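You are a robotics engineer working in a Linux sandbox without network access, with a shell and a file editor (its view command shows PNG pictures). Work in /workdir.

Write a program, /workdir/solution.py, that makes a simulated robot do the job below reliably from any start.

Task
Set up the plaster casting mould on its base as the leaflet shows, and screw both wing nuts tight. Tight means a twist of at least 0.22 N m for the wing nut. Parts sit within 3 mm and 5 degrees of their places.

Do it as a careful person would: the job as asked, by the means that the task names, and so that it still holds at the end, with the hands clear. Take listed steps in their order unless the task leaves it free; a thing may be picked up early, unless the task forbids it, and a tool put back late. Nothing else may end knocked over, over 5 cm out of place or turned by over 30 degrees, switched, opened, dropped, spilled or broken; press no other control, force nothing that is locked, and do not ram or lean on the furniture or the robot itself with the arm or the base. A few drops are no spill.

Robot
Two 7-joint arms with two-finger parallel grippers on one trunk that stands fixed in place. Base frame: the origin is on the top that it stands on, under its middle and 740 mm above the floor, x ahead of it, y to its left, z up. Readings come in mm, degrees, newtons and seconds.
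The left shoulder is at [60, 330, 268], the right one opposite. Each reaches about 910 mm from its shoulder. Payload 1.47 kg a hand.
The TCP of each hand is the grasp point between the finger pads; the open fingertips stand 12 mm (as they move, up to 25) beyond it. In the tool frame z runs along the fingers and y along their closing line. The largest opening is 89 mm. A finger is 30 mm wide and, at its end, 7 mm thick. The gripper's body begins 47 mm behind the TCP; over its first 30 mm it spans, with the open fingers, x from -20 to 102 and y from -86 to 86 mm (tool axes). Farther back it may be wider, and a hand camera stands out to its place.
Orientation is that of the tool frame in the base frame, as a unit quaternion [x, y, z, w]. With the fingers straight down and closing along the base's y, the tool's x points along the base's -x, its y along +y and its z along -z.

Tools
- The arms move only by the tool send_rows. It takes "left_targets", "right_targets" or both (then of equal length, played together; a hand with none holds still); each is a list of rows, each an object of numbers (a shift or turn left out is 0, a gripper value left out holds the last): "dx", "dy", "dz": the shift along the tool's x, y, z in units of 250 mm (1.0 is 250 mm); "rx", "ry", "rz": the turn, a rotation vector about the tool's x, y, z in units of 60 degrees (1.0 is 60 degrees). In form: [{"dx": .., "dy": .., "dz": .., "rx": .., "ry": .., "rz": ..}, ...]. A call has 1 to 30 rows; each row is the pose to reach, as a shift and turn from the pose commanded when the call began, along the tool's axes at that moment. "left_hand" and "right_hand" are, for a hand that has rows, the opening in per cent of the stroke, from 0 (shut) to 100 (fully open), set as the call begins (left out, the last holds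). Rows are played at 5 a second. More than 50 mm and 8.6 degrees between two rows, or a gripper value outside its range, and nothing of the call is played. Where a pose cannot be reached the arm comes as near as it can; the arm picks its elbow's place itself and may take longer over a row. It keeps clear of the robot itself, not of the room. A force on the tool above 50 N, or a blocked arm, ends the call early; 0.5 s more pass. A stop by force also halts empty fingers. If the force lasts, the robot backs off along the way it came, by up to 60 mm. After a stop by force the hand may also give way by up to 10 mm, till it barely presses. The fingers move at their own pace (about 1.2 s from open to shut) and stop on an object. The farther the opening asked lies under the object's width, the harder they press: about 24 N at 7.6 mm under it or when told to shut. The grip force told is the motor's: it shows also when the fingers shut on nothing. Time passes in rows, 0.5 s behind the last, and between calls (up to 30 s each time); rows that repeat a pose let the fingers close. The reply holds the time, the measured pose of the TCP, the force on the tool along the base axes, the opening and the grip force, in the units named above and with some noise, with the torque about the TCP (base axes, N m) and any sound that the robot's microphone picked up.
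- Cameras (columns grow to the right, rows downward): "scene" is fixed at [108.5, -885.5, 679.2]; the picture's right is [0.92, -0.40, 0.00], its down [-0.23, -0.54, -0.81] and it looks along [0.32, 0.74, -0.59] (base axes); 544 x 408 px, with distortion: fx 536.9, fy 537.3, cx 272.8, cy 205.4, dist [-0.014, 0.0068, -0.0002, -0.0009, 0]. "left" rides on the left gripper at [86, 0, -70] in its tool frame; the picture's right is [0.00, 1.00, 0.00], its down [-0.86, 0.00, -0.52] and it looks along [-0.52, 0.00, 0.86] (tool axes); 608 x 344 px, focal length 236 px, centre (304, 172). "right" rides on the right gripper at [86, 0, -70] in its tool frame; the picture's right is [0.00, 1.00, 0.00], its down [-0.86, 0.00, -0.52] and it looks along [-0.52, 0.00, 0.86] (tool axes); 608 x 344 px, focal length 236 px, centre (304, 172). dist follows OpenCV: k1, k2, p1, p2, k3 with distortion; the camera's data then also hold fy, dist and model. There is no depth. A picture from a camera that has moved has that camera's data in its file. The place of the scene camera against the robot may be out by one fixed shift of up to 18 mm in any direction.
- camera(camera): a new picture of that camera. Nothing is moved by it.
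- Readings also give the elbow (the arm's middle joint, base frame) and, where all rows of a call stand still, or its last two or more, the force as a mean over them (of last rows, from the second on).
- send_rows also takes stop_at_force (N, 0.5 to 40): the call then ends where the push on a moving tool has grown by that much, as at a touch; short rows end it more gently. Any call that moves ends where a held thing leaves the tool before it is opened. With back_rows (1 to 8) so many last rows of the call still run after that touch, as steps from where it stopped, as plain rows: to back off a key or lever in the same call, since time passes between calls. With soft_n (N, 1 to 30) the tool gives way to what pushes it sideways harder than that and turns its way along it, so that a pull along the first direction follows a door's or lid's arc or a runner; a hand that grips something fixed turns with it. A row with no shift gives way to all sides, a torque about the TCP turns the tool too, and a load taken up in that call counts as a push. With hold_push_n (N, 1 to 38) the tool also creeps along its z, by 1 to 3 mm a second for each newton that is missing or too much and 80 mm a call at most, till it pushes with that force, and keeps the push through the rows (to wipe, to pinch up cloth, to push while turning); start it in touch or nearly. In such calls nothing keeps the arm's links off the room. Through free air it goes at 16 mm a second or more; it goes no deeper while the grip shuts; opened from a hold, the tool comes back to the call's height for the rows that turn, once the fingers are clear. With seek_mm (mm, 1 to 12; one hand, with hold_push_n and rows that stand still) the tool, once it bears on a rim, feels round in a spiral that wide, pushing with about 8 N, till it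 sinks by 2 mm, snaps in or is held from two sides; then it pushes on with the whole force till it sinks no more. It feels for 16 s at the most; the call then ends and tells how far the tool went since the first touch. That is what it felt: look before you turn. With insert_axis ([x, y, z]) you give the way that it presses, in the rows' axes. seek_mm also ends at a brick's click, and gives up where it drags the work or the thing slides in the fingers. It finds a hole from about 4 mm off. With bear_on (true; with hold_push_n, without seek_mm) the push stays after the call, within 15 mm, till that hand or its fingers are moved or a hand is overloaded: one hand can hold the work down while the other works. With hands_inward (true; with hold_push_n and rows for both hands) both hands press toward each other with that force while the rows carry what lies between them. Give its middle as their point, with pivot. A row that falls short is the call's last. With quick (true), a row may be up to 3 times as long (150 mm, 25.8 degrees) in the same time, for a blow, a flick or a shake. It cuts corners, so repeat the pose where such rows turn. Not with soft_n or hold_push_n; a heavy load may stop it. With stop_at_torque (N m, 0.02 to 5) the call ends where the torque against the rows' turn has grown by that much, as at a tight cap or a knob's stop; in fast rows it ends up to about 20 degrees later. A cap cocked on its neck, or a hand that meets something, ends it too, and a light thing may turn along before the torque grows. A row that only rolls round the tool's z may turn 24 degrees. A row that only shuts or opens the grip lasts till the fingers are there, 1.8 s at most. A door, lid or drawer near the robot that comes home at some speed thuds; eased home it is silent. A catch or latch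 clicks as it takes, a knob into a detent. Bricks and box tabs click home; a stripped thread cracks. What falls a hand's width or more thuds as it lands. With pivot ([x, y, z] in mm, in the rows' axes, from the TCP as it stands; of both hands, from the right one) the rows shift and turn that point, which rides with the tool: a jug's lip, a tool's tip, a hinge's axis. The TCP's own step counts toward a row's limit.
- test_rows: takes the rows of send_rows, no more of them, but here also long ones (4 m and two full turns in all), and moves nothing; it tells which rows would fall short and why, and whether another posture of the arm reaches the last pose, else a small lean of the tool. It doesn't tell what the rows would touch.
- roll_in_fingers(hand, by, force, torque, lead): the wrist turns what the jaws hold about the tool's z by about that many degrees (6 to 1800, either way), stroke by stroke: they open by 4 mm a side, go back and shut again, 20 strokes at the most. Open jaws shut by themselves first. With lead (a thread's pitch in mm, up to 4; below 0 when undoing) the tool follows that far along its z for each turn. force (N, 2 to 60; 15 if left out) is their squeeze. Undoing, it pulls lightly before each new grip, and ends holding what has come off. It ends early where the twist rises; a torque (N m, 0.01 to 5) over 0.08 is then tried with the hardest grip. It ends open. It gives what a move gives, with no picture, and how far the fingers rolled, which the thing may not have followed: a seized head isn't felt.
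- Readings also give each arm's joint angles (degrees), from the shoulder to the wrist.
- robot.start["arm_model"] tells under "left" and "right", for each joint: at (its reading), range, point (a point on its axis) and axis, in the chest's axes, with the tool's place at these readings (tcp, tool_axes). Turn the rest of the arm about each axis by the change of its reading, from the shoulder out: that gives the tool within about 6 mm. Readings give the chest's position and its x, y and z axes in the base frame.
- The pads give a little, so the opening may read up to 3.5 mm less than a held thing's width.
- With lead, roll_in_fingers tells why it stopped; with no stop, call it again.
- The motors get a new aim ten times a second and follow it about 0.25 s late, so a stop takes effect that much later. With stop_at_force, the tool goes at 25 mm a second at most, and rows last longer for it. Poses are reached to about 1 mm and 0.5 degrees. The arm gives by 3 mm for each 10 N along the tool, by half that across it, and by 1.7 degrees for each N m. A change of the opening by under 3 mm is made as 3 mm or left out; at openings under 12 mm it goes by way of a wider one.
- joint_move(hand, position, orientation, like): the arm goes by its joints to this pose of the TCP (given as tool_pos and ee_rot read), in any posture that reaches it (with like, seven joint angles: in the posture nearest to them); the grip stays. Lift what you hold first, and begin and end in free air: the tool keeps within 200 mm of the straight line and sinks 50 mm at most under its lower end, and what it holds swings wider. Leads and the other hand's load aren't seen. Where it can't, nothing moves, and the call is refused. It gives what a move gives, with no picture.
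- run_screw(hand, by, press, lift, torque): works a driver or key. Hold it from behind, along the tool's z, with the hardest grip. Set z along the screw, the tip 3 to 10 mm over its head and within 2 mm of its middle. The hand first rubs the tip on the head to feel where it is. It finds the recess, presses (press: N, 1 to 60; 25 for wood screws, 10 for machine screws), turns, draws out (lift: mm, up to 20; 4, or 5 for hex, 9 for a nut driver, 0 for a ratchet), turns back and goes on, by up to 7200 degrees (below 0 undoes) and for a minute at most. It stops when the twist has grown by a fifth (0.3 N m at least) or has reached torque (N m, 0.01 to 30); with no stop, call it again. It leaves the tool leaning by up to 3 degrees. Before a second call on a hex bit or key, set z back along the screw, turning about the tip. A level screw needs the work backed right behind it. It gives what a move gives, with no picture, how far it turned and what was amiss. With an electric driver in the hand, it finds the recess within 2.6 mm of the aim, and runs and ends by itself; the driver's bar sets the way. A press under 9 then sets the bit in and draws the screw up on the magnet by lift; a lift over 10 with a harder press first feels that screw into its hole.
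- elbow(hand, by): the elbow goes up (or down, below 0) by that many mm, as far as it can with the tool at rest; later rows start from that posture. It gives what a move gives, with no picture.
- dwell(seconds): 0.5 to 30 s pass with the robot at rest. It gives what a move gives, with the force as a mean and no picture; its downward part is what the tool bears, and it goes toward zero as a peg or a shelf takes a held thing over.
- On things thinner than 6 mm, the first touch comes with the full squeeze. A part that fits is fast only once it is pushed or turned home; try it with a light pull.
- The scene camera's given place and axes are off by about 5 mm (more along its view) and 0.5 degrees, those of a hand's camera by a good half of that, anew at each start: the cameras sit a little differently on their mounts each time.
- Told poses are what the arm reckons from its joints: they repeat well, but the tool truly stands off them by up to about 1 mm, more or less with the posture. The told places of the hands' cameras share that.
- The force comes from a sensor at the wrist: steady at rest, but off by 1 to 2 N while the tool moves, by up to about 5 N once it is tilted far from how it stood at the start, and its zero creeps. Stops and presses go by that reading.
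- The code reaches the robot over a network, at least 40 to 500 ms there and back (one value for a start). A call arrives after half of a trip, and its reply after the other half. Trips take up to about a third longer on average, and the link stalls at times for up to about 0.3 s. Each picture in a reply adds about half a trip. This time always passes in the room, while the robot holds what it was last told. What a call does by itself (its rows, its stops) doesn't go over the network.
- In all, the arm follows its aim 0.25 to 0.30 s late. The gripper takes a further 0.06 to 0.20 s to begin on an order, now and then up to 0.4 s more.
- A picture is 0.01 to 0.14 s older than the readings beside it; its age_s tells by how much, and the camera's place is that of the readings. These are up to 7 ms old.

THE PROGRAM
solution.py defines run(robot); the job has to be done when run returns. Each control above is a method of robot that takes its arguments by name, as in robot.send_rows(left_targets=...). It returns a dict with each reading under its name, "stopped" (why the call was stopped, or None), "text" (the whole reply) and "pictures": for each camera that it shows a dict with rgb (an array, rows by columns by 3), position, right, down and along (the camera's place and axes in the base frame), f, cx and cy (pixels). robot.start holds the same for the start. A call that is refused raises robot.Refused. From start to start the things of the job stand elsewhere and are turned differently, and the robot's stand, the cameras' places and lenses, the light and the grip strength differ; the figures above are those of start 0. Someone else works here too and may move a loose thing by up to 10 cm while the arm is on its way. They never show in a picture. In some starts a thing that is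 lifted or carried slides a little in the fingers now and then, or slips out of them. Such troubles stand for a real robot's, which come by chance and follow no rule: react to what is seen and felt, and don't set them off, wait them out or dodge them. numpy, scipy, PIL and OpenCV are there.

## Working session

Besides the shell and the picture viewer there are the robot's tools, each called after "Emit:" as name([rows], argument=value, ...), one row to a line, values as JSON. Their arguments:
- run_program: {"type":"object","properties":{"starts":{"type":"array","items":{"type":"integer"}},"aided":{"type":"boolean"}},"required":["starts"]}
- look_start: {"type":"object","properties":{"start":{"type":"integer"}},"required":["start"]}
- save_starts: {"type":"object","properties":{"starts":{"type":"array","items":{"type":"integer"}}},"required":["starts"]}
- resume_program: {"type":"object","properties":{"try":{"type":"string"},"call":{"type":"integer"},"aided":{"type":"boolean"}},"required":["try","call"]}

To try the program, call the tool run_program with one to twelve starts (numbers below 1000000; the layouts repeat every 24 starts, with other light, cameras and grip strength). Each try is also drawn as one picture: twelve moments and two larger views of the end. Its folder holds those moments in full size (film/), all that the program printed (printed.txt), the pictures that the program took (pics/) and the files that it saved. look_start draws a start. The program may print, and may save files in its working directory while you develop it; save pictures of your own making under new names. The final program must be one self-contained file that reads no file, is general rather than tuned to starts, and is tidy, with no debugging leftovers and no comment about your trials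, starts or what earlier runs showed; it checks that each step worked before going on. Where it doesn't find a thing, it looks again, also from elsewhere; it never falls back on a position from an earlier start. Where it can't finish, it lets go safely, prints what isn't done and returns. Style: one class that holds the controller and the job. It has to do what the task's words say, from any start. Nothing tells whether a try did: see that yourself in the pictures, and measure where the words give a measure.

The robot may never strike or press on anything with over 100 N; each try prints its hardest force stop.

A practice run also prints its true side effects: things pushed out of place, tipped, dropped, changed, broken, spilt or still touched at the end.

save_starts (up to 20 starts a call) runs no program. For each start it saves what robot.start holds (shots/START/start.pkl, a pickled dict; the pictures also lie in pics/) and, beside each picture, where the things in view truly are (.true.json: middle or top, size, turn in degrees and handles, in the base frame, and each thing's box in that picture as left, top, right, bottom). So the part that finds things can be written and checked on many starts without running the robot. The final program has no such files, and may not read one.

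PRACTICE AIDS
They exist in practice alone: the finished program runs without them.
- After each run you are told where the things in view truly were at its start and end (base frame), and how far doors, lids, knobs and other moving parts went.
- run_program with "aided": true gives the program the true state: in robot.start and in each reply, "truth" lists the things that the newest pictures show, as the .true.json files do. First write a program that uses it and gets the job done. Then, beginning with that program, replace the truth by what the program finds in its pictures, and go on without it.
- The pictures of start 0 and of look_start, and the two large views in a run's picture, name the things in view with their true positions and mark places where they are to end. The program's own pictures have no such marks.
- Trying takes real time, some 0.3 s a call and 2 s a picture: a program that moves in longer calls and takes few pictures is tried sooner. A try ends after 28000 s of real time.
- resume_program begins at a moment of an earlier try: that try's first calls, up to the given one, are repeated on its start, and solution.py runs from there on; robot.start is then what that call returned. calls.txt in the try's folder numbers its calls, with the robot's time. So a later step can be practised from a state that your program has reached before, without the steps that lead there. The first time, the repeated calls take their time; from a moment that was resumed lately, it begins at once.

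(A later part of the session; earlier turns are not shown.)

```bash
cd /workdir; ls; cat lib0.py; cat solution.py | tail -80
```

```text
base2.npy
lib0.py
mont.py
mountL2.npy
overview.py
pics
pv.py
rect.py
runs
shots
solution.py
src
start0
t1.py
tv.py
v
import numpy as np, cv2, pickle, json
from scipy.spatial.transform import Rotation as Rot

def down(yaw):
    """fingers down; yaw 0: tool x = -base x"""
    return Rot.from_euler('z', yaw, degrees=True).as_matrix() @ np.diag([-1., 1, -1])

CAM_P = np.array([86., 0, -70])
CAM_R = np.array([[0, 1, 0], [-0.8557, 0, -0.5175], [-0.5175, 0, 0.8557]]).T

class Base:
    def __init__(s, robot):
        s.r = robot; s.last = robot.start
        s.cmd = {h: s.pose(h) for h in ('left', 'right')}
        s.n = 0
    def pose(s, h):
        return np.array(s.last[h + '_tool_pos'], float), Rot.from_quat(s.last[h + '_ee_rot']).as_matrix()
    def rows(s, h, p, R, step=45, ang=8):
        p0, R0 = s.cmd[h]
        d = R0.T @ (np.asarray(p, float) - p0); rv = Rot.from_matrix(R0.T @ R).as_rotvec(degrees=True)
        n = int(max(1, np.ceil(np.linalg.norm(d) / step), np.ceil(np.linalg.norm(rv) / ang)))
        return [dict(zip(('dx', 'dy', 'dz', 'rx', 'ry', 'rz'), map(float, list(d * k / n / 250) + list(rv * k / n / 60)))) for k in range(1, n + 1)]
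    def go(s, h, p, R, grip=None, step=45, ang=8, **kw):
        rows = s.rows(h, p, R, step, ang)
        a = {h + '_targets': rows}
        if grip is not None: a[h + '_hand'] = grip
        s.last = s.r.send_rows(**a, **kw)
        s.cmd[h] = (np.asarray(p, float), R)
        pm, Rm = s.pose(h)
        if np.linalg.norm(pm-p)>3 or Rot.from_matrix(Rm.T @ R).magnitude()>0.03: s.cmd[h]=(pm,Rm); print(s.last['text'][-400:])
        print('go', h, np.round(p, 1), 'err', np.round(pm - p, 1), round(np.degrees(Rot.from_matrix(Rm.T @ R).magnitude()), 2), s.last['stopped'], s.last['t'], s.last[h + '_joint angles'], list(s.last.get('pictures', {})))
        return s.last
    def snap(s, h, name):
        r = s.r.camera(camera=h)
        pic = r['pictures'][h]
        pickle.dump({'pic': pic, 'r': {k: v for k, v in r.items() if k != 'pictures'}}, open(name + '.pkl', 'wb'))
        return pic
    def look(s, h, target, direction, dist, xhint):
        a = np.array(direction, float); a /= np.linalg.norm(a)
        dn = np.array(xhint, float); dn -= a * (dn @ a); dn /= np.linalg.norm(dn)
        C = np.array([np.cross(dn, a), dn, a]).T
        R = C @ CAM_R.T
        R = Rot.from_matrix(R).as_matrix()
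        return np.array(target) - a * dist - R @ CAM_P, R

    def fk(s, h, q):
        m = s.r.start['arm_model'][h] if 'arm_model' in s.r.start else None
        R = np.eye(3); t = np.array([0, 0, 268.]); P = []; A = []
        for p, a, q0, qq in zip(m['point'], m['axis'], m['at'], q):
            p = np.array(p); a = np.array(a) / np.linalg.norm(a)
            P.append(R @ p + t); A.append(R @ a)
            Ri = cv2.Rodrigues(a * np.radians(qq - q0))[0]
            t = R @ (p - Ri @ p) + t; R = R @ Ri
        return np.array(P), np.array(A), R @ np.array(m['tcp']) + t, R @ np.array(m['tool_axes']).T
    def ik(s, h, p, R):
        sg = -1 if h == 'left' else 1
        sh = np.array([60, 330 if h == 'left' else -330])
        w = np.array(p) - R[:, 2] * 220
        phi = np.degrees(np.arctan2(w[1] - sh[1], w[0] - sh[0]))
        psi = np.degrees(np.arctan2(-R[1, 0], -R[0, 0]))
        q = np.array([sg * phi, 0, 0, 110, 0, 70, sg * (180 - (psi - phi) % 360)])
        for i in range(60):
            P, A, t, Rq = s.fk(h, q)
            e = np.r_[(p - t) / 300, cv2.Rodrigues(R @ Rq.T)[0].ravel()]
            J = np.vstack([np.cross(A, t - P).T / 300, A.T]); J[:, 2] = 0
            d = J.T @ np.linalg.solve(J @ J.T + 1e-3 * np.eye(6), e)
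            q = q + np.degrees(d) * min(1, 0.3 / (abs(d).max() + 1e-9))
            if np.linalg.norm(e) < 1e-4: break
        return q, np.linalg.norm(e) * 300
    def jump(s, h, p, R):
        p = np.array(p, float)
        q, e = s.ik(h, p, R)
        s.last = s.r.joint_move(hand=h, position=[float(v) for v in p], orientation=[float(v) for v in Rot.from_matrix(R).as_quat()], like=[float(v) for v in q])
        s.cmd[h] = (p, R)
        pm, Rm = s.pose(h)
        print('jump', h, np.round(p, 1), 'err', np.round(pm - p, 1), round(np.degrees(Rot.from_matrix(Rm.T @ R).magnitude()), 2), s.last['stopped'], s.last['t'], s.last[h + '_joint angles'], np.round(q), round(e, 1))
    def grip(s, h, pc):
        s.last = s.r.send_rows(**{h + '_targets': [{}], h + '_hand': pc})
        print('grip', h, pc, s.last[h + '_finger_gap'], s.last[h + '_gripper_force'], s.last['t'], s.last[h + '_tool_pos'], s.last[h + '_wrist_force'])
    def viewpose(s, t, dist, az, el=90):
        a = np.array([np.cos(np.radians(az)), np.sin(np.radians(az)), 0])
        d = a * np.cos(np.radians(el)) + np.array([0, 0, -np.sin(np.radians(el))])
        dn = a * np.sin(np.radians(el)) + np.array([0, 0, np.cos(np.radians(el))])
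        return s.look(None, t, d, dist, dn)
            t = R @ (p - Ri @ p) + t; R = R @ Ri
        return np.array(P), np.array(A), R @ np.array(m['tcp']) + t, R @ np.array(m['tool_axes']).T
    def ik(s, h, p, R):
        sg = -1 if h == 'left' else 1
        sh = np.array([60, 330 if h == 'left' else -330])
        w = np.array(p) - R[:, 2] * 220
        phi = np.degrees(np.arctan2(w[1] - sh[1], w[0] - sh[0]))
        psi = np.degrees(np.arctan2(-R[1, 0], -R[0, 0]))
        q = np.array([sg * phi, 0, 0, 110, 0, 70, sg * (180 - (psi - phi) % 360)])
        for i in range(60):
            P, A, t, Rq = s.fk(h, q)
            e = np.r_[(p - t) / 300, cv2.Rodrigues(R @ Rq.T)[0].ravel()]
            J = np.vstack([np.cross(A, t - P).T / 300, A.T]); J[:, 2] = 0
            d = J.T @ np.linalg.solve(J @ J.T + 1e-3 * np.eye(6), e)
            q = q + np.degrees(d) * min(1, 0.3 / (abs(d).max() + 1e-9))
            if np.linalg.norm(e) < 1e-4: break
        return q, np.linalg.norm(e) * 300
    def jump(s, h, p, R):
        p = np.array(p, float)
        q, e = s.ik(h, p, R)
        s.last = s.r.joint_move(hand=h, position=[float(v) for v in p], orientation=[float(v) for v in Rot.from_matrix(R).as_quat()], like=[float(v) for v in q])
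        s.cmd[h] = (p, R)
        pm, Rm = s.pose(h)
        print('jump', h, np.round(p, 1), 'err', np.round(pm - p, 1), round(np.degrees(Rot.from_matrix(Rm.T @ R).magnitude()), 2), s.last['stopped'], s.last['t'], s.last[h + '_joint angles'], np.round(q), round(e, 1))
    def grip(s, h, pc):
        s.last = s.r.send_rows(**{h + '_targets': [{}], h + '_hand': pc})
        print('grip', h, pc, s.last[h + '_finger_gap'], s.last[h + '_gripper_force'], s.last['t'], s.last[h + '_tool_pos'], s.last[h + '_wrist_force'])
    def viewpose(s, t, dist, az, el=90):
        a = np.array([np.cos(np.radians(az)), np.sin(np.radians(az)), 0])
        d = a * np.cos(np.radians(el)) + np.array([0, 0, -np.sin(np.radians(el))])
        dn = a * np.sin(np.radians(el)) + np.array([0, 0, np.cos(np.radians(el))])
        return s.look(None, t, d, dist, dn)

def tip(g): return 12+np.sqrt(55**2-(g/2-9)**2)-42
def run(robot):
    b = Base(robot)
    T=robot.start['truth']
    def show(name,h,dist,dz,el=5):
        o='left' if h=='right' else 'right'
        t=b.cmd[h][0]+[0,0,-dz]
        p,R=b.viewpose(t,dist,90 if o=='right' else -90,el)
        back=np.array([0,-90 if o=='right' else 90,30])
        b.jump(o,p+back,R); b.go(o,p,R); b.snap(o,name); b.snap(h,name+'_own')
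        np.save(name+'_pose.npy',np.c_[b.pose(h)[1],b.pose(h)[0]])
        return o,p+back,R
    def pick(h,xy,yaw,z,w,op):
        b.jump(h,[*xy,220],down(yaw)); b.grip(h,(w+op)/0.89)
        b.go(h,[*xy,z+tip(w)+25],down(yaw)); b.go(h,[*xy,z+tip(w)],down(yaw),stop_at_force=8)
        b.grip(h,0); b.go(h,[*xy,220],down(yaw)); b.grip(h,0)
    def put(h,xy,yaw,z,w,op):
        b.jump(h,[*xy,220],down(yaw))
        b.go(h,[*xy,z+tip(w)+25],down(yaw)); b.go(h,[*xy,z+tip(w)-2],down(yaw),stop_at_force=4)
        b.grip(h,(w+op)/0.89); b.go(h,[*xy,220],down(yaw))
    b.jump('left',[300,200,300],down(90))
    for name,xy,yaw,z,w,op,dist,dz in (('long',(417,-115),90,40,9,16,170,35),('end',(280,-304),180,35,9,16,170,35),('clamp',(409-16*np.cos(np.radians(13)),-348+16*np.sin(np.radians(13))),167,36,24,16,150,35)):
        pick('right',xy,yaw,z,w,op)
        b.jump('right',[330,-60,260],down(180))
        o,pb,R=show(name,'right',dist,dz)
        b.go(o,pb,R)
        if name=='clamp':
            b.go('right',[330,-60,260],Rot.from_euler('x',50,degrees=True).as_matrix()@down(180))
            o,pb,R=show('clampu','right',190,20); b.go(o,pb,R)
        b.jump('left',[300,200,300],down(90))
        put('right',xy,yaw,z,w,op)
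    b.jump('right',[330,-300,300],down(180))
    pick('left',(234,81),173,4,48,16)
    b.jump('left',[330,60,260],Rot.from_euler('x',-55,degrees=True).as_matrix()@down(180))
    o,pb,R=show('mould','left',190,15); b.go(o,pb,R)
    b.jump('right',[330,-300,300],down(180))
    put('left',(234,81),173,4,48,16)
    b.grip('left',100)
    for k,(az,el) in enumerate(((0,75),(155,60),(245,60),(65,60))):
        p,R=b.viewpose([397,90,8],140,az,el); p=p+np.array([np.cos(np.radians(az)),np.sin(np.radians(az)),0])*35*(k>0)
        b.jump('left',p+[0,0,120],R); b.go('left',p,R); b.snap('left','nv%d'%k); b.go('left',p+[0,0,120],R)
    pick('left',(397,90),155,2,36,14)
    for k,yaw in enumerate((90,180,270)):
        b.jump('left',[330,60,260],down(yaw))
        o,pb,R=show('nut%d'%k,'left',150,15); b.go(o,pb,R)
    b.jump('left',[330,60,260],Rot.from_euler('x',-60,degrees=True).as_matrix()@down(270))
    o,pb,R=show('nut3','left',170,10); b.go(o,pb,R)
```

```bash
cd /workdir; cat src/vis.py; cat tv.py; cat t1.py
```

```text
"""Sets up the plaster casting mould as its leaflet shows and screws both wing nuts tight.

Lengths are in mm, angles in degrees, poses are 4 x 4 matrices in the base frame.
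"""
from types import SimpleNamespace as Record

import cv2
import numpy as np
from scipy.spatial import ConvexHull
from scipy.spatial.transform import Rotation

X, Y, Z = np.eye(3)


# ---------------------------------------------------------------- poses

def shift(x=0.0, y=0.0, z=0.0):
    pose = np.eye(4)
    pose[:3, 3] = x, y, z
    return pose


def turn(axis, degrees):
    pose = np.eye(4)
    pose[:3, :3] = cv2.Rodrigues(np.radians(degrees) * np.asarray(axis, float))[0]
    return pose


def nudge(step):
    """The pose for a shift (first three numbers) and a rotation vector (last three)."""
    return shift(*step[:3]) @ turn(step[3:], 1.0)


def step_of(pose):
    return np.r_[pose[:3, 3], Rotation.from_matrix(pose[:3, :3]).as_rotvec(degrees=True)]


def inverse(pose):
    return np.linalg.inv(pose)


def carry(pose, points):
    return np.asarray(points, float) @ pose[:3, :3].T + pose[:3, 3]


def heading(pose):
    return np.degrees(np.arctan2(pose[1, 0], pose[0, 0]))


def wrap(degrees, period=360.0):
    return (degrees + period / 2) % period - period / 2


def length(vectors):
    return np.linalg.norm(vectors, axis=-1)


def unit(vectors):
    return vectors / (length(vectors)[..., None] + 1e-12)


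# ---------------------------------------------------------------- shapes, as unions of convex solids

def box(x, y, z):
    return np.array([[a, b, c] for a in x for b in y for c in z], float)


def plate(outline, thickness):
    return np.array([[x, side * thickness / 2, z] for x, z in outline for side in (-1, 1)], float)


def post(x, radius, z, sides=16):
    angles = np.arange(sides) * 2 * np.pi / sides
    return np.array([[x + radius * np.cos(a), radius * np.sin(a), c] for a in angles for c in z])


def bevelled(x0, x1, z0, z1, bevel, thickness):
    """A plate with its two corners at z1 cut off."""
    below = z1 - bevel * np.sign(z1 - z0)
    return plate([(x0, z0), (x1, z0), (x1, below), (x1 - bevel, z1), (x0 + bevel, z1), (x0, below)], thickness)


def make_shape(solids, spacing=3.0):
    """The faces of each solid, and points spread along all edges."""
    faces, points, along = [], [], []
    for corners in solids:
        hull = ConvexHull(corners)
        faces.append(np.unique(hull.equations.round(5), axis=0))
        for i, neighbours in enumerate(hull.neighbors):
            for k, j in enumerate(neighbours):
                if i < j and hull.equations[i, :3] @ hull.equations[j, :3] < 0.999:
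                    a, b = corners[np.delete(hull.simplices[i], k)]
                    count = max(1, round(length(b - a) / spacing))
                    points += [a + (b - a) * (n + 0.5) / count for n in range(count)]
                    along += [unit(b - a)] * count
    return Record(faces=faces, corners=np.vstack(solids), points=np.array(points), along=np.array(along))


def cast(shape, eye, targets):
    """Where the rays from eye to the targets first meet the shape (1 is at the target), and its normal there."""
    rays = targets - eye
    first, normal = np.full(len(rays), np.inf), np.zeros((len(rays), 3))
    for faces in shape.faces:
        slope = rays @ faces[:, :3].T + 1e-12
        reach = -(faces[:, :3] @ eye + faces[:, 3]) / slope
        entering = np.where(slope < 0, reach, -np.inf)
        enter = entering.max(1)
        hit = (enter < np.where(slope > 0, reach, np.inf).min(1)) & (enter > 0) & (enter < first)
        first[hit] = enter[hit]
        normal[hit] = faces[entering[hit].argmax(1), :3]
    return first, normal


def depth_in(shape, points):
    """How deep each point lies in the shape; below zero outside it."""
    return np.max([-(points @ faces[:, :3].T + faces[:, 3]).max(1) for faces in shape.faces], axis=0)


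def visible_edges(shape, eye, margin, most=None):
    """Edge points seen from eye, the way out across each, and which of them lie on the outline."""
    every = 1 if most is None else max(1, len(shape.points) // most)
    points, along = shape.points[::every], shape.along[::every]
    seen = (1 - cast(shape, eye, points)[0]) * length(points - eye) < 0.3
    points, across = points[seen], unit(np.cross(along[seen], points[seen] - eye))
    offsets = np.array([-margin, -0.1, 0.1, margin])[:, None, None]
    reach, normal = cast(shape, eye, (points + offsets * across).reshape(-1, 3))
    hit, normal = np.isfinite(reach).reshape(4, -1), normal.reshape(4, -1, 3)
    outline = (hit[1] != hit[2]) & (hit[0] == hit[1]) & (hit[2] == hit[3])
    alike = (normal[:-1] * normal[1:]).sum(2)
    crease = hit.all(0) & (alike[1] < 0.6) & (alike[0] > 0.9) & (alike[2] > 0.9)
    across = across * np.where(hit[1], 1, -1)[:, None]
    keep = outline | crease
    return points[keep], across[keep], outline[keep]


# ---------------------------------------------------------------- the parts; each has its origin under its middle

BASE_TOP, GROOVE_FLOOR, STUD_TOP = 18.0, 13.0, 88.0
STUD_X, GROOVE_Y, NOTCH_X = 113.0, 58.2, 70.5
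FRAME_TOP, CLAMP_TOP, HUB_HEIGHT, RACK_FLOOR = 62.0, 72.0, 10.0, 6.0
WING = [(7.5, 1.0), (18.0, 12.5), (18.0, 18.0), (14.3, 20.0), (6.5, 10.0)]

BASE = make_shape([np.vstack([box((-135, 135), (-85, 85), (0, 17)), box((-134, 134), (-84, 84), (BASE_TOP,))])], 4.0)
STUDS = make_shape([post(side * STUD_X, 4.0, (BASE_TOP, STUD_TOP), 6) for side in (-1, 1)])
MOULD = make_shape([box((-65, 65), (-24, 24), (0, 19))], 2.0)
LONG_BOARD = make_shape([box((-95, 95), (-4.5, 4.5), (0, 27))] + [
    bevelled(a, b, 26, 49, 2, 9) for a, b in ((-95, -75.7), (-65.3, 65.3), (75.7, 95))], 1.5)
END_BOARD = make_shape([box((-80, 80), (-4.5, 4.5), (22, 44))] + [
    bevelled(a, b, 23, 0, 2, 9) for a, b in ((-80, -63.4), (-53, -5.2), (5.2, 53), (63.4, 80))], 1.5)
CLAMP = make_shape([box((-14, 14), (-12, 12), (0, 45)), box((-14, 46), (-12, 12), (44, 54))], 1.5)
NUT = make_shape([post(0, 8.0, (0, HUB_HEIGHT))] + [
    plate([(side * r, h) for r, h in WING], 3.5) for side in (-1, 1)], 1.0)

# Colour ranges against the bench's green: log(red / green), log(blue / green), brightness.
COLOURS = {
    "bench": ((-0.12, 0.09), (-0.20, 0.11), (0.15, 1.9)),
    "wood": ((0.12, 0.38), (-0.50, 0.09), (0.30, 3.0)),
    "pink": ((0.27, 0.75), (0.07, 0.45), (0.45, 3.0)),
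    "blue": ((-0.90, -0.10), (0.22, 0.90), (0.25, 3.0)),
    "brown": ((0.25, 0.95), (-0.55, 0.20), (0.10, 1.5)),
    "yellow": ((0.12, 0.60), (-4.0, -0.50), (0.40, 3.0)),
    "steel": ((-0.05, 0.22), (0.09, 0.42), (0.25, 3.0)),
}


# ---------------------------------------------------------------- the hand, in the tool's axes

CAMERA_MOUNT = shift(86, 0, -70) @ turn(Y, -31.2) @ turn(Z, 90)
FULL_GAP = 89.0


def fingertip(gap):
    """How far the fingertips stand beyond the TCP; their linkage swings them out as they close."""
    return np.sqrt(55.0 ** 2 - (gap / 2 - 9) ** 2) - 30.0


def finger_solids(gap, grow=0.0):
    tip, inner, solids = fingertip(gap), gap / 2, []
    width = (-16 - grow, 16 + grow)
    for side in (-1, 1):
        solids += [box(width, side * np.array([inner - grow, inner + 7 + grow]), (tip - 45, tip + grow)),
                   box(width, side * np.array([inner, inner + 13 + grow]), (tip - 45, tip - 10 + grow)),
                   np.vstack([box(width, side * np.array([inner + 1, inner + 19 + grow]), (tip - 38 + grow,)),
                              box(width, side * np.array([inner + 4, 55 + 0.36 * gap + grow]), (tip - 66, tip - 85))])]
    return solids


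# ---------------------------------------------------------------- pictures

def chroma(rgb):
    logs = np.log(cv2.GaussianBlur(rgb, (0, 0), 0.7) + 4.0)
    return logs[..., 0] - logs[..., 1], logs[..., 2] - logs[..., 1]


def bench_colour(pictures):
    """The commonest greenish colour, which all other colours are judged against."""
    rgb = np.vstack([picture["rgb"] for picture in pictures]).astype(np.float32)
    red, blue = chroma(rgb)
    chosen = (red < 0.1) & (blue < -0.08) & (red + blue < -0.16) & (rgb[..., 1] > 60)
    for spread in (0.1, 0.06, 0.04):
        chosen = (np.hypot(red - np.median(red[chosen]), blue - np.median(blue[chosen])) < spread) & (rgb[..., 1] > 60)
    return np.median(red[chosen]), np.median(blue[chosen]), np.median(rgb[..., 1][chosen])


def make_view(picture, bench, mount, tool, gap):
    told = shift(*picture["position"])
    told[:3, :3] = Rotation.from_matrix(np.array([picture[k] for k in ("right", "down", "along")], float).T).as_matrix()
    rgb = picture["rgb"].astype(np.float32)
    matrix = np.array([[picture["f"], 0, picture["cx"]], [0, picture.get("fy", picture["f"]), picture["cy"]], [0, 0, 1]])
    if "dist" in picture:
        rgb = cv2.undistort(rgb, matrix, np.asarray(picture["dist"], float))
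    red, blue = chroma(rgb)
    return Record(rgb=cv2.GaussianBlur(rgb, (0, 0), 0.6), told=told, pose=told @ mount, tool=tool, maps={},
                  focal=matrix[[0, 1], [0, 1]], centre=matrix[:2, 2] - 0.5,
                  tones=(red - bench[0], blue - bench[1], rgb.max(2) / bench[2]),
                  blockers=[(make_shape(finger_solids(gap, 1.0), 50.0), tool)])


def colour_map(view, colour):
    """How well each pixel fits the colour, from 0 to 1."""
    if colour not in view.maps:
        inside = [np.minimum(tone - low, high - tone) / soft
                  for tone, (low, high), soft in zip(view.tones, COLOURS[colour], (0.08, 0.08, 0.1))]
        view.maps[colour] = np.clip(np.min(inside, axis=0) + 0.5, 0, 1).astype(np.float32)
    return view.maps[colour]


def project(view, points):
    local = (points - view.pose[:3, 3]) @ view.pose[:3, :3]
    return local[..., :2] / np.maximum(local[..., 2:], 1.0) * view.focal + view.centre


def on_level(view, pixels, height):
    """Where the pixels' rays meet the level plane at that height."""
    rays = np.c_[(pixels - view.centre) / view.focal, np.ones(len(pixels))] @ view.pose[:3, :3].T
    return view.pose[:3, 3] + rays * ((height - view.pose[2, 3]) / np.minimum(rays[:, 2], -0.05))[:, None]


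def in_picture(view, pixels, border=2):
    return ((pixels > border) & (pixels < np.array(view.rgb.shape[1::-1]) - 1 - border)).all(-1)


def unblocked(view, points, blockers=()):
    free = in_picture(view, project(view, points))
    for shape, pose in [*view.blockers, *blockers]:
        back = inverse(pose)
        free &= cast(shape, carry(back, view.pose[:3, 3]), carry(back, points))[0] > 0.998
    return free


def sample(image, pixels):
    pixels = pixels.astype(np.float32)
    return cv2.remap(image, pixels[..., 0], pixels[..., 1], cv2.INTER_LINEAR, borderMode=cv2.BORDER_REPLICATE)


def edges_in_view(view, shape, pose, blockers=(), most=None):
    """The shape's edges that nothing hides from the view."""
    eye = carry(inverse(pose), view.pose[:3, 3])
    margin = np.clip(2.0 * length(shape.corners.mean(0) - eye) / view.focal[0], 0.5, 1.6)
    points, across, outline = visible_edges(shape, eye, margin, most)
    free = unblocked(view, carry(pose, points + margin * across), blockers)
    free &= unblocked(view, carry(pose, points - margin * across), blockers)
    return points[free], across[free], outline[free]


def match(view, colour, edges, poses, band):
    """For each pose, how well the picture shows these edges to within band, from 0 to 1."""
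    points, across, outline = edges
    likely, sides = colour_map(view, colour), []
    for offset in (-band, band):
        sides.append(project(view, (points + offset * across) @ poses[:, :3, :3].transpose(0, 2, 1) + poses[:, None, :3, 3]))
    inner, outer = sample(view.rgb, sides[0]), sample(view.rgb, sides[1])
    contrast = np.clip(length(inner - outer) / (0.12 * length(inner + outer) + 4), 0, 1)
    inner, outer = sample(likely, sides[0]), sample(likely, sides[1])
    good = inner * np.where(outline, np.maximum(1 - outer, 0.6 * contrast), outer * (0.5 + 0.5 * contrast))
    return np.where(in_picture(view, sides[0], 0), good, 0.3).mean(1)


def edge_offsets(view, colour, pixels, normals, outline, reach):
    """How many pixels along its normal each edge truly lies, and how sure that is."""
    steps = np.arange(-reach - 2.0, reach + 2.01, 0.5)
    line = pixels[:, None] + steps[:, None] * normals[:, None]
    tangent = normals[:, None, ::-1] * (0.8, -0.8)
    rgb = sum(sample(view.rgb, line + k * tangent) for k in (-1, 0, 1)) / 3
    likely = sum(sample(colour_map(view, colour), line + k * tangent) for k in (-1, 0, 1)) / 3
    slope = length(rgb[:, 4:-2] - rgb[:, 2:-4])
    before, peak, after = slope[:, :-2], slope[:, 1:-1], slope[:, 2:]
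    inner, outer = likely[:, :-8], likely[:, 8:]
    fits = np.where(outline[:, None], (0.1 + 0.9 * inner) * (1 - 0.75 * outer), 0.6 * inner * outer)
    merit = (peak >= before) & (peak > after) & (peak > 2.0)
    merit = merit * fits * peak / (peak + 10) * np.exp(-0.7 * (steps[4:-4] / reach) ** 2)
    best = np.arange(len(pixels)), merit.argmax(1)
    curve = np.minimum(before[best] - 2 * peak[best] + after[best], -1e-6)
    return steps[4:-4][best[1]] + np.clip(0.25 * (before[best] - after[best]) / curve, -0.5, 0.5), merit[best]


def edge_equations(view, shape, colour, pose, blockers, reach):
    """Pixel errors of the edges, their weights, and how a nudge of the part or of the camera changes them."""
    points, across, outline = edges_in_view(view, shape, pose, blockers)
    if len(points) < 5:
        return np.zeros(0), np.zeros(0), np.zeros((0, 6)), np.zeros((0, 6))
    local = carry(inverse(view.pose) @ pose, points)
    plane = across @ (view.pose[:3, :3].T @ pose[:3, :3]).T
    normals = unit(plane[:, :2])
    errors, sure = edge_offsets(view, colour, project(view, carry(pose, points)), normals, outline, reach)
    by_point = np.c_[normals, -(normals * local[:, :2]).sum(1) / local[:, 2]] * view.focal[0] / local[:, 2:]
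    in_part = by_point @ view.pose[:3, :3].T @ pose[:3, :3]
    by_part = np.c_[in_part, np.radians(np.cross(points, in_part))]
    by_camera = -np.c_[by_point, np.radians(np.cross(local, by_point))]
    return errors, sure / (1 + (errors / (0.35 * reach)) ** 2) ** 2, by_part, by_camera


def refine(views, shape, colour, pose, freedom, blockers=(), reaches=(5, 3, 2, 1.5, 1.5)):
    """Fits the pose to the pictures' edges; freedom's columns are the nudges it may make, sized as is likely."""
    total, errors = np.zeros(freedom.shape[1]), np.zeros(0)
    for reach in reaches:
        errors, weights, by_part, _ = map(np.concatenate, zip(*[
            edge_equations(view, shape, colour, pose, blockers, reach) for view in views]))
        slopes = by_part @ freedom
        step = np.linalg.solve(slopes.T @ (slopes * weights[:, None]) + np.eye(len(total)),
                               slopes.T @ (errors * weights) - total)
        total += step
        pose = pose @ nudge(freedom @ step)
    return pose, (np.mean((weights > 0.04) & (abs(errors) < 1.0)) if len(errors) >= 15 else 0.0)


def level_freedom(pose, height=0.3, tilt=0.05):
    """The nudges of a part that rests on something level."""
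    return np.kron(np.eye(2), pose[:3, :3].T) @ np.diag([10, 10, height, tilt, tilt, 10])


def grid(*ranges):
    return np.stack(np.meshgrid(*ranges, indexing="ij"), -1).reshape(-1, len(ranges))


def search(view, shape, colour, rest, spots, yaws, band, blockers=()):
    """Tries the resting part on each spot at each yaw; gives the best score and yaw for each spot."""
    best, best_yaw = np.zeros(len(spots)), np.zeros(len(spots))
    for yaw in yaws:
        pose = shift(*spots.mean(0)) @ turn(Z, yaw) @ rest
        edges = visible_edges(shape, carry(inverse(pose), view.pose[:3, 3]), 1.5, 260)
        free = unblocked(view, carry(pose, edges[0]), blockers) | ~in_picture(view, project(view, carry(pose, edges[0])))
        if free.sum() < 10:
            continue
        poses = np.repeat(pose[None], len(spots), 0)
        poses[:, :2, 3] += spots - spots.mean(0)
        few = np.flatnonzero(free)[np.linspace(0, free.sum() - 1, 12).astype(int)]
        hopeful = np.argsort(-match(view, colour, [part[few] for part in edges], poses, band))[:max(40, len(spots) // 12)]
        score = match(view, colour, [part[free] for part in edges], poses[hopeful], band) * free.mean() ** 0.25
        better = score > best[hopeful]
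        best[hopeful[better]], best_yaw[hopeful[better]] = score[better], yaw
    return best, best_yaw
import sys,pickle,time,json,glob
sys.path.insert(0,'src')
from vis import *
np.set_printoptions(precision=2,suppress=True,linewidth=180)
def pview(pic,bench,gap=89,mount=np.eye(4)):
    v=make_view(pic,bench,mount,np.eye(4),gap)
    v.tool=v.told@inverse(CAMERA_MOUNT); v.blockers=[(v.blockers[0][0],v.tool)]
    return v
def draw(view,items,scale=3,crop=True,pad=20,gamma=1.2,size=None):
    im=np.clip(255*(view.rgb[...,::-1]/255)**(1/gamma),0,255).astype(np.uint8)
    P=[]
    for shape,pose in items:
        p,a,o=edges_in_view(view,shape,pose)
        P.append((project(view,carry(pose,p)),o))
    allp=np.vstack([p for p,o in P])
    lo=np.array([0,0]);hi=np.array(im.shape[1::-1])
    if crop and len(allp):
        lo=np.maximum(allp.min(0)-pad,0).astype(int); hi=np.minimum(allp.max(0)+pad,hi).astype(int)
    if size: scale=min(size[0]/(hi-lo)[0],size[1]/(hi-lo)[1])
    im=cv2.resize(im[lo[1]:hi[1],lo[0]:hi[0]],None,fx=scale,fy=scale,interpolation=cv2.INTER_CUBIC)
    for p,o in P:
        for q,k in zip(p,o):
            c=((q-lo+0.5)*scale-0.5); cv2.circle(im,(int(round(c[0])),int(round(c[1]))),1,(255,255,0) if k else (255,0,255),-1)
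    if size:
        out=np.zeros((size[1],size[0],3),np.uint8); h,w=min(im.shape[0],size[1]),min(im.shape[1],size[0]); out[:h,:w]=im[:h,:w]; im=out
    return im
def tile(ims,cols,out,labels=None):
    ims=[i.copy() for i in ims]
    if labels:
        for i,l in zip(ims,labels): cv2.putText(i,str(l),(3,12),0,0.42,(0,255,255),1)
    while len(ims)%cols: ims.append(ims[0]*0)
    cv2.imwrite(out,np.vstack([np.hstack(ims[i:i+cols]) for i in range(0,len(ims),cols)]))
def ps(T): return np.r_[T[:3,3],heading(T)]
from tv import *
from rect import L
names=['base0','base1','base2','base3','base4','pink']
pics=[L(n) for n in names]+[L(n,'runs/006_start2') for n in ('pole0','pole1','pole2')]
bench=bench_colour(pics)
views=[pview(p,bench) for p in pics]
for H,c in ((18,1.5),(17,1.5),(19,1.5),(20,1.5)):
  B=make_shape([box((-135,135),(-85,85),(0,H-c))]+[bevelled(s*96,s*135,H-5,H,c,170) if s>0 else bevelled(-135,-96,H-5,H,c,170) for s in(-1,1)]+[bevelled(-85,85,H-5,H,c,193)[:,[1,0,2]]],4.0)
  pose=np.load('base2.npy'); mount=np.load('mountL2.npy')
  for reach in (4,3,2,2,2,2,2,1.5,1.5,1.5):
    for v in views: v.pose=v.told@mount
    e,w,a,b=map(np.concatenate,zip(*[edge_equations(v,B,'wood',pose,[(STUDS,pose)],reach) for v in views]))
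    J=np.c_[a[:,[0,1,5]],b]
    d=np.linalg.solve(J.T@(J*w[:,None])+np.eye(9)*0.01,J.T@(e*w))
    pose=pose@nudge(np.r_[d[:2],0,0,0,d[2]]); mount=mount@nudge(d[3:])
  print(H,ps(pose),step_of(mount),np.sqrt((w*e*e).sum()/w.sum()))
  if H==18:
   for v in views:
    v.pose=v.told@mount
    p,q=refine([v],B,'wood',pose,level_freedom(pose,5)); 
    P,A,O=edges_in_view(v,B,pose,[(STUDS,pose)]); e,w,a,b=edge_equations(v,B,'wood',pose,[(STUDS,pose)],2.5)
    out=[]
    for nm,m in (('-x',P[:,0]<-133),('+x',P[:,0]>133),('-y',P[:,1]<-83),('+y',P[:,1]>83)):
      for z in sorted(set(P[m,2].round(1))):
        mm=m&(P[:,2].round(1)==z)&O
        if mm.sum()>8: out.append('%s z%.0f %.2f(%.2f)'%(nm,z,np.median(e[mm]),np.median(w[mm])))
    print(ps(p),carry(inverse(pose),v.pose[:3,3]).round(),out)
```

```bash
cd /workdir; cat overview.py mont.py pv.py rect.py; ls shots/2 shots/2/pics; cat shots/2/pics/000_scene.true.json | head -150
```

```text
import json,pickle,numpy as np,cv2
for s in range(24):
    T={}
    for c in ['scene','left','right']:
        d=json.load(open(f'shots/{s}/pics/000_{c}.true.json'))
        for t in d['things']:
            T[(t['name'],tuple(t['centre']))]=t
    st=pickle.load(open(f'shots/{s}/start.pkl','rb'))
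    print('==',s,'L',st['left_tool_pos'],'R',st['right_tool_pos'],'cam',st['pictures']['scene']['position'],st['pictures']['scene']['rgb'].shape,st['pictures']['left']['rgb'].shape,st['pictures']['left']['f'],st['arm_model']['left']['point'][0], st['chest position'])
    for k in sorted(T):
        t=T[k]; print('   ',t['name'],t['centre'],t['size'] if s<2 else '',t['yaw'],t['tilt'], {a:b for a,b in t.items() if a not in('name','centre','size','yaw','tilt','foot_top_z','box')} or '')
import sys,cv2,numpy as np
def mont(files,out,cols=3,scale=1.0,rot=False):
    ims=[cv2.imread(f) for f in files]
    if rot: ims=[cv2.rotate(i,cv2.ROTATE_180) for i in ims]
    ims=[cv2.resize(i,None,fx=scale,fy=scale,interpolation=cv2.INTER_CUBIC) for i in ims]
    h=max(i.shape[0] for i in ims); w=max(i.shape[1] for i in ims)
    rows=(len(ims)+cols-1)//cols
    M=np.zeros((rows*h,cols*w,3),np.uint8)
    for k,i in enumerate(ims):
        i=i.copy(); cv2.putText(i,files[k][-32:],(4,14),0,0.45,(0,255,255),1)
        M[k//cols*h:k//cols*h+i.shape[0],k%cols*w:k%cols*w+i.shape[1]]=i
    cv2.imwrite(out,M)
if __name__=='__main__':
    mont(sys.argv[4:],sys.argv[1],int(sys.argv[2]),float(sys.argv[3]))
import sys,pickle,cv2,numpy as np
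def load(f): return pickle.load(open(f,'rb'))
def pm(run,names,out,cols=2,scale=1.6,gain=1.0):
    ims=[]
    for n in names:
        im=load(f'{run}/{n}.pkl')['pic']['rgb'][...,::-1]
        im=np.clip(im*gain,0,255).astype(np.uint8)
        im=cv2.resize(im,None,fx=scale,fy=scale,interpolation=cv2.INTER_CUBIC)
        cv2.putText(im,n,(4,14),0,0.5,(0,255,255),1); ims.append(im)
    while len(ims)%cols: ims.append(ims[0]*0)
    cv2.imwrite(out,np.vstack([np.hstack(ims[i:i+cols]) for i in range(0,len(ims),cols)]))
import numpy as np,cv2,pickle
def proj(p,X):
    d=X-p['position']; z=d@p['along']
    return np.stack([p['cx']+p['f']*(d@p['right'])/z,p['cy']+p['f']*(d@p['down'])/z],-1)
def rect(p,o,a,b,ra,rb,res=5,grid=10,gain=1.0):
    o,a,b=map(lambda v:np.array(v,float),(o,a,b))
    A=np.arange(ra[0],ra[1],1/res); B=np.arange(rb[1],rb[0],-1/res)
    X=o+A[None,:,None]*a+B[:,None,None]*b
    uv=proj(p,X).astype(np.float32)-0.5
    im=cv2.remap(np.ascontiguousarray(p['rgb'][...,::-1]),uv[...,0],uv[...,1],cv2.INTER_CUBIC)
    im=np.clip(255*(im/255.)**(1/gain),0,255).astype(np.uint8)
    ov=im.copy()
    for g in range(int(np.ceil(ra[0]/grid))*grid,int(ra[1]),grid):
        x=int((g-ra[0])*res); cv2.line(ov,(x,0),(x,im.shape[0]),(255,255,0),1); cv2.putText(im,str(g),(x+1,10),0,0.35,(0,255,255),1)
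    for g in range(int(np.ceil(rb[0]/grid))*grid,int(rb[1]),grid):
        y=int((rb[1]-g)*res); cv2.line(ov,(0,y),(im.shape[1],y),(255,255,0),1); cv2.putText(im,str(g),(1,y-1),0,0.35,(0,255,255),1)
    return cv2.addWeighted(im,0.8,ov,0.2,0)
def ax(yaw): 
    c,s=np.cos(np.radians(yaw)),np.sin(np.radians(yaw)); return np.array([c,s,0]),np.array([-s,c,0])
def L(n,r='runs/005_start2'): return pickle.load(open(f'{r}/{n}.pkl','rb'))['pic']
def tri(obs):
    A=np.zeros((3,3));b=np.zeros(3)
    for p,(u,v) in obs:
        d=p['along']+p['right']*(u-p['cx'])/p['f']+p['down']*(v-p['cy'])/p['f']; d/=np.linalg.norm(d)
        M=np.eye(3)-np.outer(d,d); A+=M; b+=M@p['position']
    return np.linalg.solve(A,b)
shots/2:
pics
start.pkl

shots/2/pics:
000_left.json
000_left.png
000_left.true.json
000_right.json
000_right.png
000_right.true.json
000_scene.json
000_scene.png
000_scene.true.json
{"time_s": 0.0, "things": [{"name": "mould base", "centre": [239.0, -112.0, 44.0], "size": [270.0, 170.0, 88.0], "yaw": -88.0, "tilt": 0, "foot_top_z": [0.0, 88.0], "box": [125, 208, 244, 335]}, {"name": "pink bead mould", "centre": [234.0, 81.0, 10.0], "size": [130.0, 48.0, 19.0], "yaw": -7.0, "tilt": 0, "foot_top_z": [0.0, 19.0]}, {"name": "blue dentil mould", "centre": [376.0, 188.0, 10.0], "size": [130.0, 48.0, 19.0], "yaw": -27.0, "tilt": 0, "foot_top_z": [0.0, 19.0], "box": [135, 156, 180, 178]}, {"name": "long board", "centre": [417.0, -115.0, 31.0], "size": [190.0, 9.0, 49.0], "yaw": -90.0, "tilt": 0, "foot_top_z": [6.0, 55.0], "box": [213, 185, 274, 253]}, {"name": "long board", "centre": [457.0, -115.0, 31.0], "size": [190.0, 9.0, 49.0], "yaw": -90.0, "tilt": 0, "foot_top_z": [6.0, 55.0], "box": [229, 178, 291, 243]}, {"name": "long board", "centre": [497.0, -115.0, 31.0], "size": [190.0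, 9.0, 49.0], "yaw": -90.0, "tilt": 0, "foot_top_z": [6.0, 55.0], "box": [244, 172, 308, 236]}, {"name": "end board", "centre": [280.0, -304.0, 28.0], "size": [160.0, 9.0, 44.0], "yaw": 0.0, "tilt": 0, "foot_top_z": [6.0, 50.0], "box": [196, 274, 282, 342]}, {"name": "clamp block", "centre": [407.0, -257.0, 27.0], "size": [60.0, 24.0, 54.0], "yaw": 99.0, "tilt": 0, "foot_top_z": [0.0, 54.0], "box": [267, 237, 302, 281]}, {"name": "end board", "centre": [280.0, -346.0, 28.0], "size": [160.0, 9.0, 44.0], "yaw": 0.0, "tilt": 0, "foot_top_z": [6.0, 50.0], "box": [211, 289, 299, 360]}, {"name": "clamp block", "centre": [409.0, -348.0, 27.0], "size": [60.0, 24.0, 54.0], "yaw": -13.0, "tilt": 0, "foot_top_z": [0.0, 54.0], "box": [300, 266, 341, 309]}, {"name": "wing nut", "centre": [397.0, 90.0, 8.0], "size": [36.0, 16.0, 20.0], "yaw": -115.0, "tilt": 90, "foot_top_z": [0.0, 16.0], "box": [175, 179, 185, 190]}, {"name": "wing nut", "centre": [480.0, 38.0, 8.0], "size": [36.0, 16.0, 20.0], "yaw": -23.0, "tilt": 90, "foot_top_z": [0.0, 16.0], "box": [217, 176, 231, 186]}, {"name": "mould leaflet", "centre": [626.0, -124.0, 133.0], "size": [420.0, 193.0, 265.0], "yaw": -90.0, "tilt": 0, "foot_top_z": [0.0, 265.0], "box": [231, 41, 430, 264]}]}
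```

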